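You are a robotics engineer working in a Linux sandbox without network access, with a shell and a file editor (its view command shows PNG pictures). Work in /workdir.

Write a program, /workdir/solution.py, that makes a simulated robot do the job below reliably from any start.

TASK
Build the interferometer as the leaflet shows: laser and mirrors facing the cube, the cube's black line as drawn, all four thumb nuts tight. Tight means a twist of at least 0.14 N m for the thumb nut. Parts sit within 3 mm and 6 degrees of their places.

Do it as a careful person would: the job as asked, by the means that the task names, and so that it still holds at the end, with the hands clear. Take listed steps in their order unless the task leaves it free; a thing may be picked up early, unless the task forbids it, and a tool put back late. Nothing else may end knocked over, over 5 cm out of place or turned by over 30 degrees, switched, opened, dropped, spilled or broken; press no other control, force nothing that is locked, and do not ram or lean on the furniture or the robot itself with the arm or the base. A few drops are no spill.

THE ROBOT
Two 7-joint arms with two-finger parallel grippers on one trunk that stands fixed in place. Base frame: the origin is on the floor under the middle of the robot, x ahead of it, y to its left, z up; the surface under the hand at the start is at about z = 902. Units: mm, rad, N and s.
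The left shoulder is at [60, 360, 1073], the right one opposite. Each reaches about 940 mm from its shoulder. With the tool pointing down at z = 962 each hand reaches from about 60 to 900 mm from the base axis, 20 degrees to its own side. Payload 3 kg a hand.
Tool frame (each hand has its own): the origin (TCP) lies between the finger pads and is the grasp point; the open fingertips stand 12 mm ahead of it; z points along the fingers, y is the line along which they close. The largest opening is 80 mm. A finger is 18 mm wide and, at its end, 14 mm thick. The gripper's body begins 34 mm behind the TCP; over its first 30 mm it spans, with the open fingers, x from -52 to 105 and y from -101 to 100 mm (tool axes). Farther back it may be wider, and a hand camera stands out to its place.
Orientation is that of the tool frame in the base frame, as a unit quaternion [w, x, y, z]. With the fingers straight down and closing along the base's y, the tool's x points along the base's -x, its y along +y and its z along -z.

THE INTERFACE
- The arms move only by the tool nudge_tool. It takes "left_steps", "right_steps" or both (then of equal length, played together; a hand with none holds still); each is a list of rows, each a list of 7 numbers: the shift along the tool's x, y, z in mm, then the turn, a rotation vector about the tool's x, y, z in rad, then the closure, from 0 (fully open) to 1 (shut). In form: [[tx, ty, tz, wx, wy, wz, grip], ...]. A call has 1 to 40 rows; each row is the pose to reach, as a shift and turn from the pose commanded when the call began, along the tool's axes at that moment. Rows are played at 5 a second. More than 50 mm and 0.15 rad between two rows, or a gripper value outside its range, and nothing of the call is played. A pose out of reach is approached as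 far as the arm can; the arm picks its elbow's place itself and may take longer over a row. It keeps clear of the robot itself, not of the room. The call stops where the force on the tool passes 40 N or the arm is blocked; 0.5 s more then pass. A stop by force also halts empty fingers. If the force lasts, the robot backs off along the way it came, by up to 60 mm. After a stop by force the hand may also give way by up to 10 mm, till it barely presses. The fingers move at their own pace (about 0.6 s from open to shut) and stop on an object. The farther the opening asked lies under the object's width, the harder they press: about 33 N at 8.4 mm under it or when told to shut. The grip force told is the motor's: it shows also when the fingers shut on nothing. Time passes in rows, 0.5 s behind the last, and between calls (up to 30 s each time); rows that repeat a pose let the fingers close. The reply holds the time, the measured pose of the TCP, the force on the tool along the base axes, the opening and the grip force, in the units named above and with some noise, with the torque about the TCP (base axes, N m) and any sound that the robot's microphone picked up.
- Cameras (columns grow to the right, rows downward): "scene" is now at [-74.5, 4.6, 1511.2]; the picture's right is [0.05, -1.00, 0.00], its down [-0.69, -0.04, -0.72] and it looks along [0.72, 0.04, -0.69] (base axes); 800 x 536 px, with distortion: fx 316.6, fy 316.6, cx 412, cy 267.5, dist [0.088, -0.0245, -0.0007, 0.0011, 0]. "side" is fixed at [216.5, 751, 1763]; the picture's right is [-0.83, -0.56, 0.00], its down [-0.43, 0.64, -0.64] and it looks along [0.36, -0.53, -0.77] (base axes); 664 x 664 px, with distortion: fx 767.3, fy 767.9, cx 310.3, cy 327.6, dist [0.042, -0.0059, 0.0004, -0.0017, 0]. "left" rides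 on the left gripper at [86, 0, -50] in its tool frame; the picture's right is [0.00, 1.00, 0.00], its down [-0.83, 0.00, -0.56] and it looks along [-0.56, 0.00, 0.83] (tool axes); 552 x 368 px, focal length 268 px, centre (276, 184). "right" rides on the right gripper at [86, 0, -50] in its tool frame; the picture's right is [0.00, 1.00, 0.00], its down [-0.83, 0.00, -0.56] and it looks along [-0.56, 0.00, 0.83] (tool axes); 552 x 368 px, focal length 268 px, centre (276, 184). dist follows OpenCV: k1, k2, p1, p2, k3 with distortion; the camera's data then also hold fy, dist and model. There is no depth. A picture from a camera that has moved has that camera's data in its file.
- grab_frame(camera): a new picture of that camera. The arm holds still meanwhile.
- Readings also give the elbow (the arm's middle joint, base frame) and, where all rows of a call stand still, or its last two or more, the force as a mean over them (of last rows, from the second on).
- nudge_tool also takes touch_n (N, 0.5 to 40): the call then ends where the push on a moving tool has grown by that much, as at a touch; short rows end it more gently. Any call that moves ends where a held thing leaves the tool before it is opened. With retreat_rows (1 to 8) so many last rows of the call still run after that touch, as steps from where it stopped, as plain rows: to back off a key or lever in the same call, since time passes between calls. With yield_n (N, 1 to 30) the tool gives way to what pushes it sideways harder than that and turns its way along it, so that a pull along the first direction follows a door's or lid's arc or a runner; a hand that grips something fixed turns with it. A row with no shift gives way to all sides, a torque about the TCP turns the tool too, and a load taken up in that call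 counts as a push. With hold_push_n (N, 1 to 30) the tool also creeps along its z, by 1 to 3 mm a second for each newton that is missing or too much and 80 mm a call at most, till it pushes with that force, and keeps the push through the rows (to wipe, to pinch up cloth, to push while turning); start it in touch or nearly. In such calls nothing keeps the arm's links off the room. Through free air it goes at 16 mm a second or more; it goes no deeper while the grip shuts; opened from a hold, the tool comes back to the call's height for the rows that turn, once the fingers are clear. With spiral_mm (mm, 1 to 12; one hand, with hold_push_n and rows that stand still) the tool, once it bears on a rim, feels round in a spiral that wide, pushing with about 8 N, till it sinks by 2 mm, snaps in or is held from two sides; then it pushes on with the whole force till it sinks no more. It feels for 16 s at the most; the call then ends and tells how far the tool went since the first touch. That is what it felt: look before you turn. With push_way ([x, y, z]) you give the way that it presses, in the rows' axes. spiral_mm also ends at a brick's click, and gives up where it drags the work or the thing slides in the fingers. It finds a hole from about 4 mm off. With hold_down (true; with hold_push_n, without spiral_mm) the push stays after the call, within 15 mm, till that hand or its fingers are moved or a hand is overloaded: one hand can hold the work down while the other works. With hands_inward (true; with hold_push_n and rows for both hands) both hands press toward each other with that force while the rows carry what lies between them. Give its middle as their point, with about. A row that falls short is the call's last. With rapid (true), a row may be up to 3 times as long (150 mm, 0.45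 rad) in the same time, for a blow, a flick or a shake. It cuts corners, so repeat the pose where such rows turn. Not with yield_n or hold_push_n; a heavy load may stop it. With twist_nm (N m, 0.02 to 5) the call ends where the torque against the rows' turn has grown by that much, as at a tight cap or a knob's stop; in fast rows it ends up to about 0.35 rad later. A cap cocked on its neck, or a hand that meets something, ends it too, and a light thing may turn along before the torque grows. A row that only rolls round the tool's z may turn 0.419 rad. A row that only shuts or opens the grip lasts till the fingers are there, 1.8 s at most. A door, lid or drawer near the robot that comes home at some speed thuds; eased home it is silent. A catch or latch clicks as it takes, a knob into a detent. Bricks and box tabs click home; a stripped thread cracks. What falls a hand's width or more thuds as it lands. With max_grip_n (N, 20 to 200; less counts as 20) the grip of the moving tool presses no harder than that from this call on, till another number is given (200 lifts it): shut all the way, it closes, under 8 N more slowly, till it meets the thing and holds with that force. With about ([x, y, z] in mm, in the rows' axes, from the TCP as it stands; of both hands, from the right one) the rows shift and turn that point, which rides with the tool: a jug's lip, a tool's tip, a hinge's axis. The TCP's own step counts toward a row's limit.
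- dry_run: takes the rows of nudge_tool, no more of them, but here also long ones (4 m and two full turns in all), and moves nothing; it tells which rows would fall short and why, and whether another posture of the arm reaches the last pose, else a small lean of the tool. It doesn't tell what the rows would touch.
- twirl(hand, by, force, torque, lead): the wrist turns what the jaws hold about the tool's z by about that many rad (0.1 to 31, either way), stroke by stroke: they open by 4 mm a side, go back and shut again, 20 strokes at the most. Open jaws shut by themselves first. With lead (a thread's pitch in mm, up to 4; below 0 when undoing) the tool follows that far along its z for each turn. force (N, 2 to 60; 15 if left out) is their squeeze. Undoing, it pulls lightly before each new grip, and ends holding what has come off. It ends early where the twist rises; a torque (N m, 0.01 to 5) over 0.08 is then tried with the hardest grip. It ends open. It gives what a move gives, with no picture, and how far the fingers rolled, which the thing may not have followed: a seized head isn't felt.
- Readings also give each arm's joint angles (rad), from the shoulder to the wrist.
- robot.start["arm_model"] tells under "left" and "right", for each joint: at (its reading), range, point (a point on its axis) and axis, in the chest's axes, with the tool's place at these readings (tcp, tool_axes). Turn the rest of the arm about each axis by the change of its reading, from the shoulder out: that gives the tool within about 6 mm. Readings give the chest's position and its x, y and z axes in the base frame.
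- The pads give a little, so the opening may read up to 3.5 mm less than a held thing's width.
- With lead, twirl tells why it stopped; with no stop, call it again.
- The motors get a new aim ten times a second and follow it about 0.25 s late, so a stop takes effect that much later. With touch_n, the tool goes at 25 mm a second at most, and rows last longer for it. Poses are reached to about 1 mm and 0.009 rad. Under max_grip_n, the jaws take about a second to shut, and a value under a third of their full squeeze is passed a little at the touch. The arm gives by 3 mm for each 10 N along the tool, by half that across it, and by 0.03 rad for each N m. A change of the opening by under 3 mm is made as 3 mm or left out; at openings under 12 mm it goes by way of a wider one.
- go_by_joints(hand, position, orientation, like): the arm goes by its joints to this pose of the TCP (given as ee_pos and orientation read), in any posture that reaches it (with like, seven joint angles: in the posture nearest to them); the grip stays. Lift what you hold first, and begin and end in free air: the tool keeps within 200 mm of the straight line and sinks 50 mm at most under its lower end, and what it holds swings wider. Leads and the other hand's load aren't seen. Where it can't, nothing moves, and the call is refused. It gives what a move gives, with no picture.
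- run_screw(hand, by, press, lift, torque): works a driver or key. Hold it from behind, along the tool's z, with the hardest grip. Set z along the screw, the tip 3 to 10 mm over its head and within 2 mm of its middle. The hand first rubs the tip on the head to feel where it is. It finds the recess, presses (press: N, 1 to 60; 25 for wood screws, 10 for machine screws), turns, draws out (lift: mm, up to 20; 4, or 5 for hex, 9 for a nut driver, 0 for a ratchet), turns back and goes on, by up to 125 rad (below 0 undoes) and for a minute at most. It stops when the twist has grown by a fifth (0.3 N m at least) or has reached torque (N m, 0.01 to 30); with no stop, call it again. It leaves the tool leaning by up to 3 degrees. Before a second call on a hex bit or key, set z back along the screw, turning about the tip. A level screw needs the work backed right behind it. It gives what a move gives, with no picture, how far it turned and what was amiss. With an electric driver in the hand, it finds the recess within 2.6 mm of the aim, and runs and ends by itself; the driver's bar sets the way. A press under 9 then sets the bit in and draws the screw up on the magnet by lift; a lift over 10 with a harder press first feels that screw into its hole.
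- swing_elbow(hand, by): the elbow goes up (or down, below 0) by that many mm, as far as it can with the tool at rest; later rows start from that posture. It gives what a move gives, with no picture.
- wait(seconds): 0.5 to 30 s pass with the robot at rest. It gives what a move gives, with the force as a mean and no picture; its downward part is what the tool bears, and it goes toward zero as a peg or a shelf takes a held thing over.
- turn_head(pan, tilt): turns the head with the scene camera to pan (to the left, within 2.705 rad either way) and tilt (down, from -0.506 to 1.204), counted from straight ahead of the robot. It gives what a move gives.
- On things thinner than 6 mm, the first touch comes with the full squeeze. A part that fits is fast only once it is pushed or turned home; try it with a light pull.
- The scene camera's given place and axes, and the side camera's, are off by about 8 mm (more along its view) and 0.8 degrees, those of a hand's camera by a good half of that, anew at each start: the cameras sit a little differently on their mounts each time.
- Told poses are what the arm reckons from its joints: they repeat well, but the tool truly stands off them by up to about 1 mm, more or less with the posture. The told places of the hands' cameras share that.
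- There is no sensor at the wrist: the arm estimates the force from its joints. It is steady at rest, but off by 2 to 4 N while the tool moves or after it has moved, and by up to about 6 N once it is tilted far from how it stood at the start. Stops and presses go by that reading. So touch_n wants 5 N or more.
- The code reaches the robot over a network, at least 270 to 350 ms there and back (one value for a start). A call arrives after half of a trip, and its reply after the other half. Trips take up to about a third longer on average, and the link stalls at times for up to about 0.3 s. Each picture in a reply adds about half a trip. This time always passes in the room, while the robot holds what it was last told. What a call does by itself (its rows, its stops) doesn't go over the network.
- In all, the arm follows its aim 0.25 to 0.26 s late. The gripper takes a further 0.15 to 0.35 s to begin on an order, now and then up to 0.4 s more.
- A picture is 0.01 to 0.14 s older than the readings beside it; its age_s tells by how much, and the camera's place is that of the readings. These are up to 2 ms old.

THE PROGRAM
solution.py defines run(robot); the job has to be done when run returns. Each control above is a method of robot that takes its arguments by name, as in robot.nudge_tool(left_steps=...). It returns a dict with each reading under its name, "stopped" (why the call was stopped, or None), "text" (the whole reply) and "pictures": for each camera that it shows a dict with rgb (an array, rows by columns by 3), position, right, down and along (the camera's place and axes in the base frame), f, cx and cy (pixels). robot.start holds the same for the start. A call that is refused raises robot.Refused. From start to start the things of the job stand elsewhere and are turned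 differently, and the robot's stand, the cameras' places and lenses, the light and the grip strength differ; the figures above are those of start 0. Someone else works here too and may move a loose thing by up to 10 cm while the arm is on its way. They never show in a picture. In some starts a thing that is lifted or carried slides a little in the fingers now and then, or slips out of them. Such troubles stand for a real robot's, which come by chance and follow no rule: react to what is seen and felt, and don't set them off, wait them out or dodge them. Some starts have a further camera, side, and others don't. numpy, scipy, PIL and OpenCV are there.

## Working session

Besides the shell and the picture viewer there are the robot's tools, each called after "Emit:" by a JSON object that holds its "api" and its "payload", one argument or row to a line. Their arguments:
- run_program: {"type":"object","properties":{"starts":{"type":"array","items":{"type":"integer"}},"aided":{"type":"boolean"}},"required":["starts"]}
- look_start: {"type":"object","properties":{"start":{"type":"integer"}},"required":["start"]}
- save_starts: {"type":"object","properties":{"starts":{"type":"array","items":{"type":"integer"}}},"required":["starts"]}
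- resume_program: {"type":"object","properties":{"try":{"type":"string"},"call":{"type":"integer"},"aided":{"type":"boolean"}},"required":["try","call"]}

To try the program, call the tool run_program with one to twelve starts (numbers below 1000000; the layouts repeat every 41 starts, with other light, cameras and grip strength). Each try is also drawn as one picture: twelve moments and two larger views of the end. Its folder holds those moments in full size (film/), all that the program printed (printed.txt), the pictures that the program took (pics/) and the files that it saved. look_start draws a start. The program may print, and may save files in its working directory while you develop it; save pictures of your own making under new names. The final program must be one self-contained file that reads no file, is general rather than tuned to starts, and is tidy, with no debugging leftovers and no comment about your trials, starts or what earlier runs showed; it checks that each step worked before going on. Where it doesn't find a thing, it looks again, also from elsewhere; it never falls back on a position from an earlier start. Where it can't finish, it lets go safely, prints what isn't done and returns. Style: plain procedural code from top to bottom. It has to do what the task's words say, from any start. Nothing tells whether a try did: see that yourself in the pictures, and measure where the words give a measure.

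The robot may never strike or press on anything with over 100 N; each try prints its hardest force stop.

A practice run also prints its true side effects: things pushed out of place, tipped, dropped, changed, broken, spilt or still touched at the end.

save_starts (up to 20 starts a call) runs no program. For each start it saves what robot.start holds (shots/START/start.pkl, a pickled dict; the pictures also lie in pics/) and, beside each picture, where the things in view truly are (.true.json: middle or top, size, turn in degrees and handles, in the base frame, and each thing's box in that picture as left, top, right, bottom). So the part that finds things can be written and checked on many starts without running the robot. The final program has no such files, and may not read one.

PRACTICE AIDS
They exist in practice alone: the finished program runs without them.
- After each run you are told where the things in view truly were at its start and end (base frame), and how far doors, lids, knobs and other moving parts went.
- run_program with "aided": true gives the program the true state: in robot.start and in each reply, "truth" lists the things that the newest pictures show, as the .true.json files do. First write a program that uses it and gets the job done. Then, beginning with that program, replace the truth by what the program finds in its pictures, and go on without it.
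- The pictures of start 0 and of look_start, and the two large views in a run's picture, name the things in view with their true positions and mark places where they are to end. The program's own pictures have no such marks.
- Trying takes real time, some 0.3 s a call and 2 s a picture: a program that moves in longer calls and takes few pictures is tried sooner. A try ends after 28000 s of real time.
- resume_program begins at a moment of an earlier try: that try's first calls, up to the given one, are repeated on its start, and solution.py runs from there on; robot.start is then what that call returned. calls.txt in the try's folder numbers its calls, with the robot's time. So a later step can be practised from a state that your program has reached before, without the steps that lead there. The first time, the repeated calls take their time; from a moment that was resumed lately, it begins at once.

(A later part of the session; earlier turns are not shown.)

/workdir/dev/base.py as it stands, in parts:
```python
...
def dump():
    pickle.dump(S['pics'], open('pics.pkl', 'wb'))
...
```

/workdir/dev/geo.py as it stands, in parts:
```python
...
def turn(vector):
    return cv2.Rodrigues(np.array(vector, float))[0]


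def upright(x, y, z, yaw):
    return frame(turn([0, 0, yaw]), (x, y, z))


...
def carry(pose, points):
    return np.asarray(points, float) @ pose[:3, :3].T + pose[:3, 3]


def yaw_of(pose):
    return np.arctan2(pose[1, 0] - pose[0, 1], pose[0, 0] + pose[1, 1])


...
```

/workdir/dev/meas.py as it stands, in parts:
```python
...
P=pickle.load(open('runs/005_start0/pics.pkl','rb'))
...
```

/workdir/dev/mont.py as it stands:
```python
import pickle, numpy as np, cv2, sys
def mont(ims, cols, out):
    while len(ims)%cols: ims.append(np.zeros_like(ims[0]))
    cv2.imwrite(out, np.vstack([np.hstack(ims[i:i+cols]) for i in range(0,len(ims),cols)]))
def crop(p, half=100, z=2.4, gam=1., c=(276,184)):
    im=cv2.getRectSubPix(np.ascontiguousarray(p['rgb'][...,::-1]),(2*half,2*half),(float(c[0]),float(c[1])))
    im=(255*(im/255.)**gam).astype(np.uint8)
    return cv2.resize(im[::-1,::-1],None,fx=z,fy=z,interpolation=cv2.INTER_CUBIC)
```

View /workdir/v/a.png

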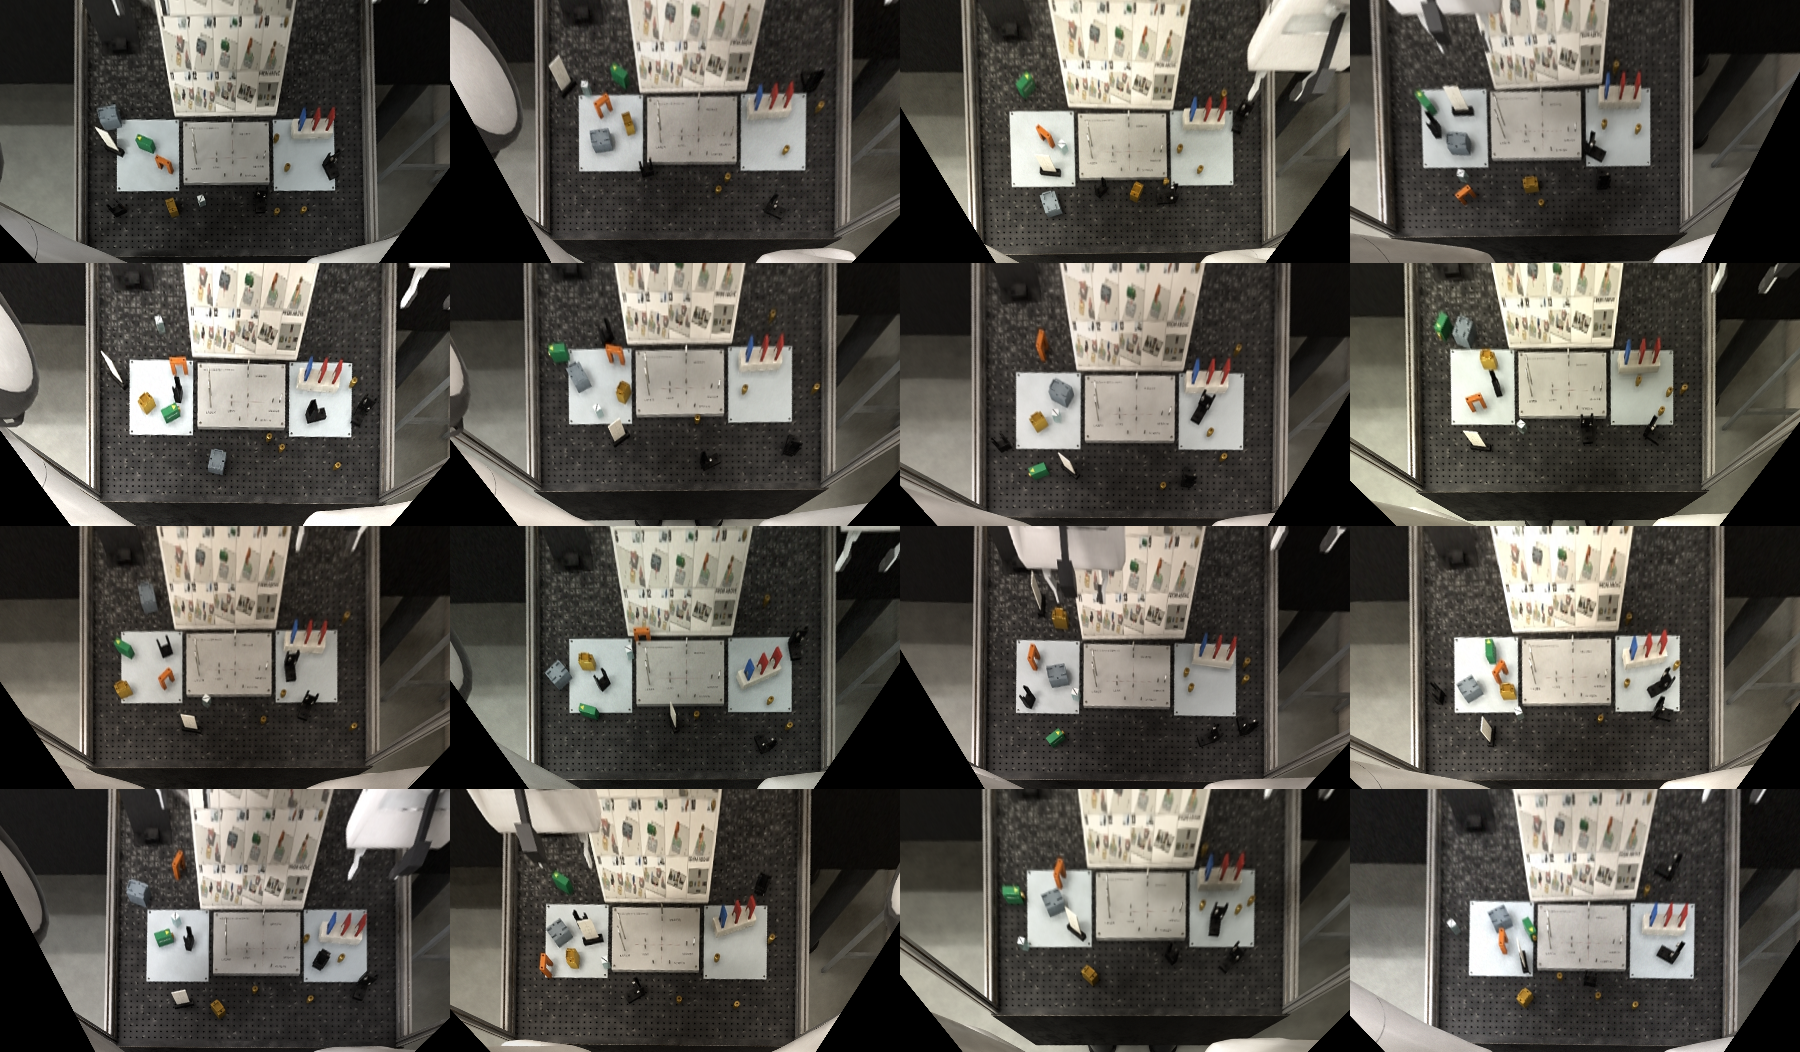

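```bash
cd /workdir; cat > dev/t2.py <<'E'
import sys; sys.path.insert(0,'dev')
from geo import *
import pickle
from mont import mont
PLATE_X=(-100,150); PLATE_Y=(-150,200)
def scene_top_view(picture, xs, ys, level):
    grid = np.stack(np.meshgrid(xs, ys, [level], indexing='ij'), -1).reshape(-1, 3)
    place = (grid - picture['position']) @ np.array([picture['right'], picture['down'], picture['along']]).T
    lens = np.array([[picture['f'], 0, picture['cx'] - .5], [0, picture.get('fy', picture['f']), picture['cy'] - .5], [0, 0, 1]])
    pixel = cv2.projectPoints(place, np.zeros(3), np.zeros(3), lens, np.array(picture.get('dist', [0] * 5), float))[0]
    pixel = pixel.reshape(len(xs), len(ys), 2).astype(np.float32)
    return cv2.remap(np.ascontiguousarray(picture['rgb']), pixel[..., 0], pixel[..., 1], cv2.INTER_LINEAR)
def guess_plate(picture):
    xs, ys = np.arange(250, 1100, 2.), np.arange(-600, 600, 2.)
    grey = scene_top_view(picture, xs, ys, 910).mean(2).astype(np.float32)
    grey /= np.percentile(grey, 85)
    grid = np.stack(np.meshgrid(np.arange(-240, 241, 2.), np.arange(-240, 241, 2.), [0], indexing='ij'), -1)[:, :, 0]
    best = (-1, None)
    for yaw in np.radians(np.arange(-12, 13, 1.5)):
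        beyond = abs(grid @ turn([0, 0, yaw]) - [25, 25, 0])[..., :2] - [125, 175]
        local = grid @ turn([0, 0, yaw])
        sides = []
        for axis, sign in itertools.product((0, 1), (-1, 1)):
            side = (beyond[..., 1 - axis] < -10) & ((local[..., axis] - 25) * sign > 0)
            inner, outer = side & (abs(beyond[..., axis] + 14) < 10), side & (abs(beyond[..., axis] - 7) < 6)
            sides.append(cv2.filter2D(np.minimum(grey, 1), -1, (inner / inner.sum() - outer / outer.sum()).astype(np.float32)))
        score = np.mean(sides, 0) + np.min(sides, 0)
        i, j = np.unravel_index(score.argmax(), score.shape)
        if score[i, j] > best[0]:
            best = (score[i, j], upright(xs[i], ys[j], 912, yaw))
    return best
acc=[];G={}
for s in range(30):
    st=pickle.load(open(f'shots/{s}/start.pkl','rb')); p=st['pictures']['scene']
    sc,X=guess_plate(p); G[s]=X
    far=carry(X,[127.4,0,0])
    print(s,round(float(sc),2),X[:2,3],round(np.degrees(yaw_of(X)),1),'far stud',round(min(np.hypot(far[0]-60,far[1]-360),np.hypot(far[0]-60,far[1]+360))))
    acc.append(scene_top_view(p,np.arange(600,-450,-1.)+X[0,3],np.arange(800,-800,-1.)+X[1,3],900))
pickle.dump(G,open('dev/guess.pkl','wb'))
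cv2.imwrite('v/a.png',np.median(acc,0).astype(np.uint8)[...,::-1])
E
time python dev/t2.py
```

```text
0 1.32 [566. -28.] 0.0 far stud 715
1 0.67 [660. -90.] -1.5 far stud 775
2 0.94 [596. -14.] 0.0 far stud 748
3 0.57 [682. 130.] 6.0 far stud 779
4 1.06 [648. -88.] 0.0 far stud 765
5 0.92 [702. -44.] 1.5 far stud 833
6 0.71 [598. -42.] 1.5 far stud 739
7 1.07 [694.  26.] 1.5 far stud 830
8 1.24 [624. -40.] 0.0 far stud 762
9 1.09 [592. -44.] 0.0 far stud 731
10 1.24 [580. -30.] 0.0 far stud 727
11 0.87 [596.  12.] 0.0 far stud 749
12 1.13 [ 560. -150.] 0.0 far stud 662
13 1.17 [578.  56.] -1.5 far stud 715
14 0.67 [714. -86.] 0.0 far stud 828
15 1.0 [586. -50.] 0.0 far stud 723
16 1.06 [680. -84.] 0.0 far stud 797
17 1.21 [580.  72.] 0.0 far stud 709
18 1.16 [692. -38.] 0.0 far stud 825
19 1.33 [574.  74.] 0.0 far stud 702
20 0.6 [650. -44.] -6.0 far stud 778
21 0.98 [576.  58.] 1.5 far stud 709
22 1.32 [634.  14.] 1.5 far stud 781
23 1.07 [630.  16.] -1.5 far stud 779
24 1.08 [644. -96.] 0.0 far stud 759
25 1.35 [576.  24.] 0.0 far stud 726
26 1.07 [640. -84.] 0.0 far stud 759
27 1.21 [674.  82.] 0.0 far stud 792
28 1.01 [694.  12.] 1.5 far stud 836
29 1.1 [630. 120.] -1.5 far stud 739
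real	1m4.530s
user	0m52.383s
sys	0m18.339s
```

View /workdir/v/a.png

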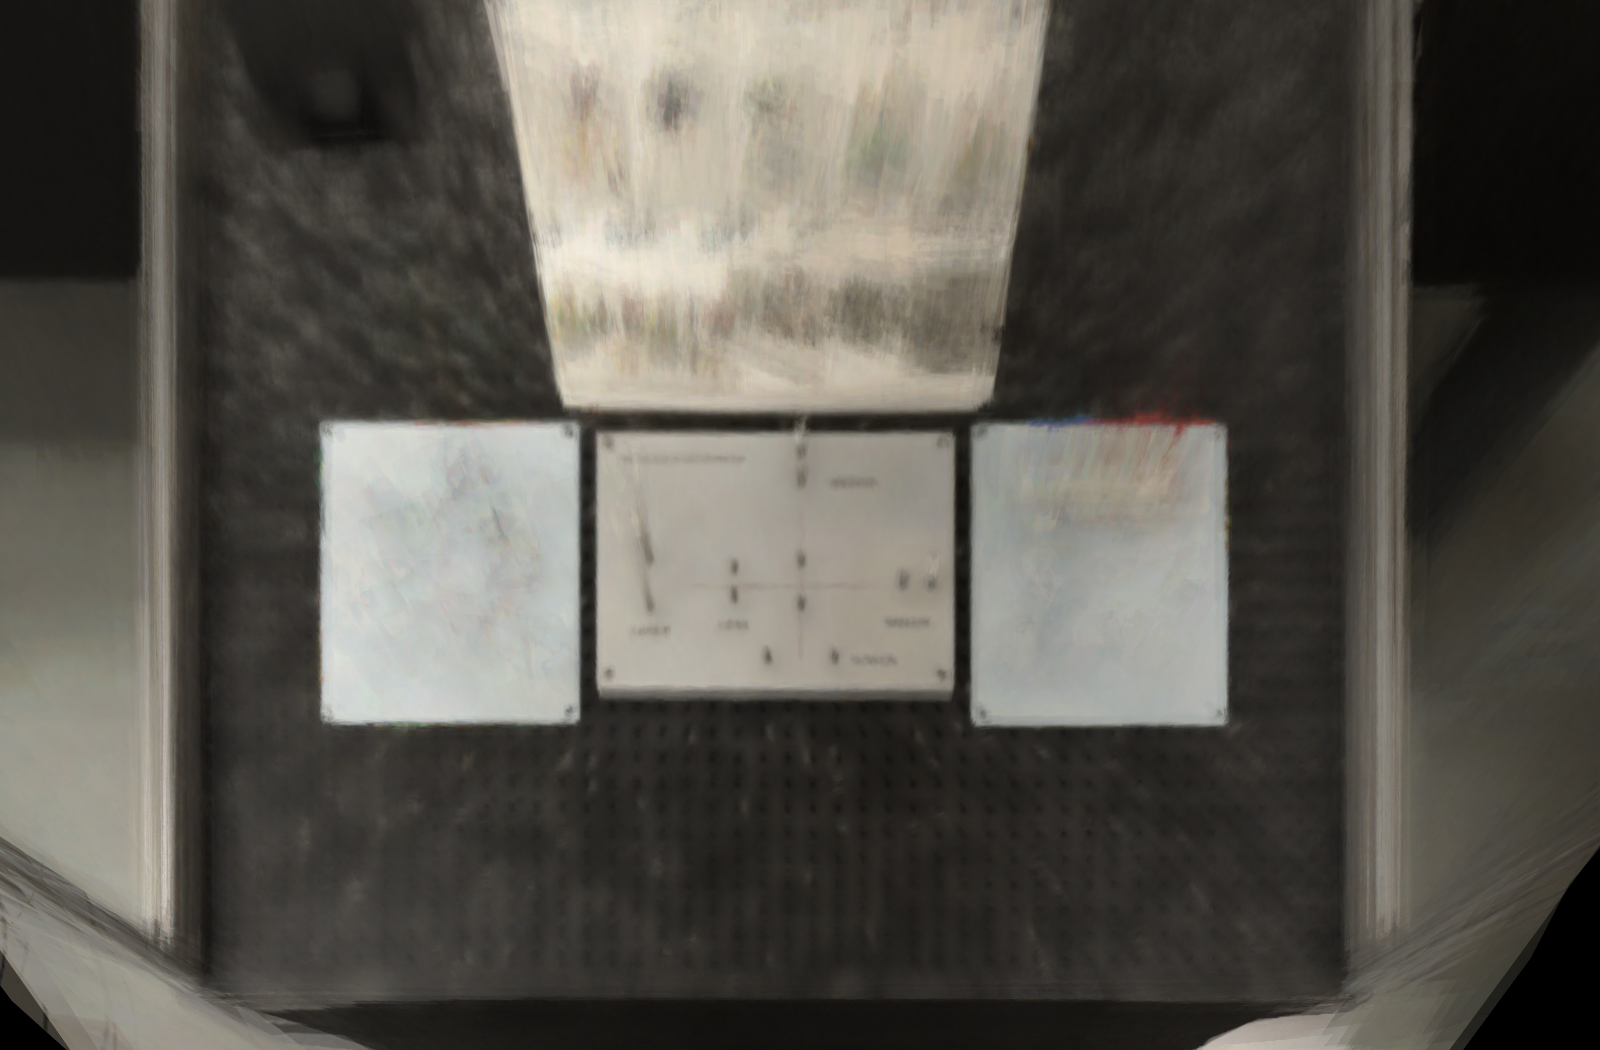

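```bash
cd /workdir; python - <<'E'
import pickle, numpy as np
np.set_printoptions(precision=3,suppress=True,linewidth=170)
r=pickle.load(open('dev/cal0.pkl','rb'))
for h in('left','right'): print(h,r[h,'tcp'][0][:20])
st=pickle.load(open('shots/0/start.pkl','rb'))
print(st.keys()); print(st['arm_model']['left']); print(st['text'][:1500])
E
python - <<'E'
import sys; sys.path.insert(0,'/workdir/dev')
import os; os.chdir('/workdir')
from meas import *
print([ (i,p['tag']) for i,p in enumerate(P) if i>=60])
ims=[cv2.resize(P[i]['rgb'][::-1,::-1,::-1],None,fx=1.1,fy=1.1) for i in (62,63,64,65,66,67,68,69,46)]
mont(ims,3,'v/a.png')
E
```

```text
left [  -8.111   -2.92    -0.927    0.002   -0.005    0.002  585.041  -36.996  911.866   -0.001   -0.001    0.001  -99.417  149.359 -149.201  199.515  268.     275.5
  183.5     -0.001]
right [   0.81    -3.559   -8.302    0.001    0.003   -0.004  584.998  -37.193  913.013   -0.001    0.001   -0.     -99.508  150.05  -149.631  200.027  268.     275.5
  183.5     -0.   ]
dict_keys(['stopped', 'text', 'time', 'left_ee_pos', 'left_orientation', 'left_ft_force', 'left_wrist_torque', 'left_width', 'left_grasp_force', 'left_joint angles', 'left_elbow', 'right_ee_pos', 'right_orientation', 'right_ft_force', 'right_wrist_torque', 'right_width', 'right_grasp_force', 'right_joint angles', 'right_elbow', 'chest position', 'chest axes', 'head pan, tilt', 'pictures', 'arm_model'])
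{'at': [0.26965, -0.04992, 0.08849, 1.75301, 0.00401, 1.43815, 0.35727], 'range': [[-2.86234, 2.86234], [-1.72788, 1.72788], [-2.86234, 2.86234], [0.10472, 3.03687], [-2.86234, 2.86234], [-0.57596, 3.12414], [-3.64774, 2.07694]], 'point': [[60.0, 360.0, 0.0], [60.0, 360.0, 0.0], [44.8, 364.2, 315.6], [122.0, 335.3, 319.7], [488.6, 198.0, 350.8], [488.6, 198.0, 350.8], [571.1, 167.3, 243.8]], 'axis': [[0.0, 0.0, -1.0], [0.2664, 0.9639, 0.0], [0.0481, -0.0133, -0.9988], [0.3504, 0.9366, 0.0044], [-0.9286, 0.3467, 0.1321], [0.3499, 0.9368, 0.0004], [-0.0004, -0.0003, 1.0]], 'slides': [False, False, False, False, False, False, False], 'tcp': [571.1, 167.3, 143.8], 'tool_axes': [[-1.0, 0.0001, -0.0004], [0.0001, 1.0, 0.0003], [0.0004, 0.0003, -1.0]]}
time: 0.0
left_ee_pos: [571.1, 167.3, 1216.8]
left_orientation: [0.0, 0.0, 1.0, 0.0]
left_ft_force: [0.0, 0.0, 0.0]
left_wrist_torque: [0.0, 0.0, 0.0]
left_width: 80.0
left_grasp_force: 0.1
left_joint angles: [0.269, -0.051, 0.089, 1.752, 0.003, 1.438, 0.358]
left_elbow: [122.0, 335.1, 1393.0]
right_ee_pos: [569.5, -355.3, 1232.0]
right_orientation: [0.0, 0.0, 1.0, 0.0]
right_ft_force: [0.0, 0.0, 0.0]
right_wrist_torque: [0.0, 0.0, 0.0]
right_width: 80.0
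right_grasp_force: 0.1
right_joint angles: [0.03, -0.161, -0.017, 1.84, -0.003, 1.463, 0.012]
right_elbow: [91.1, -361.1, 1398.1]
chest position: [-0.1, 0.2, 1073.0]
chest axes: [[1.0, 0.0, 0.0], [0.0, 1.0, 0.0], [0.0, 0.0, 1.0]]
head pan, tilt: [0.052, 0.768]
[(60, 'cell mount'), (61, 'cell mount'), (62, 'mirror cell'), (63, 'mirror cell'), (64, 'mirror cell'), (65, 'mirror cell'), (66, 'lens cell'), (67, 'lens cell'), (68, 'lens cell'), (69, 'lens cell'), (70, 'thumb nut'), (71, 'thumb nut'), (72, 'thumb nut'), (73, 'thumb nut'), (74, 'thumb nut')]
```

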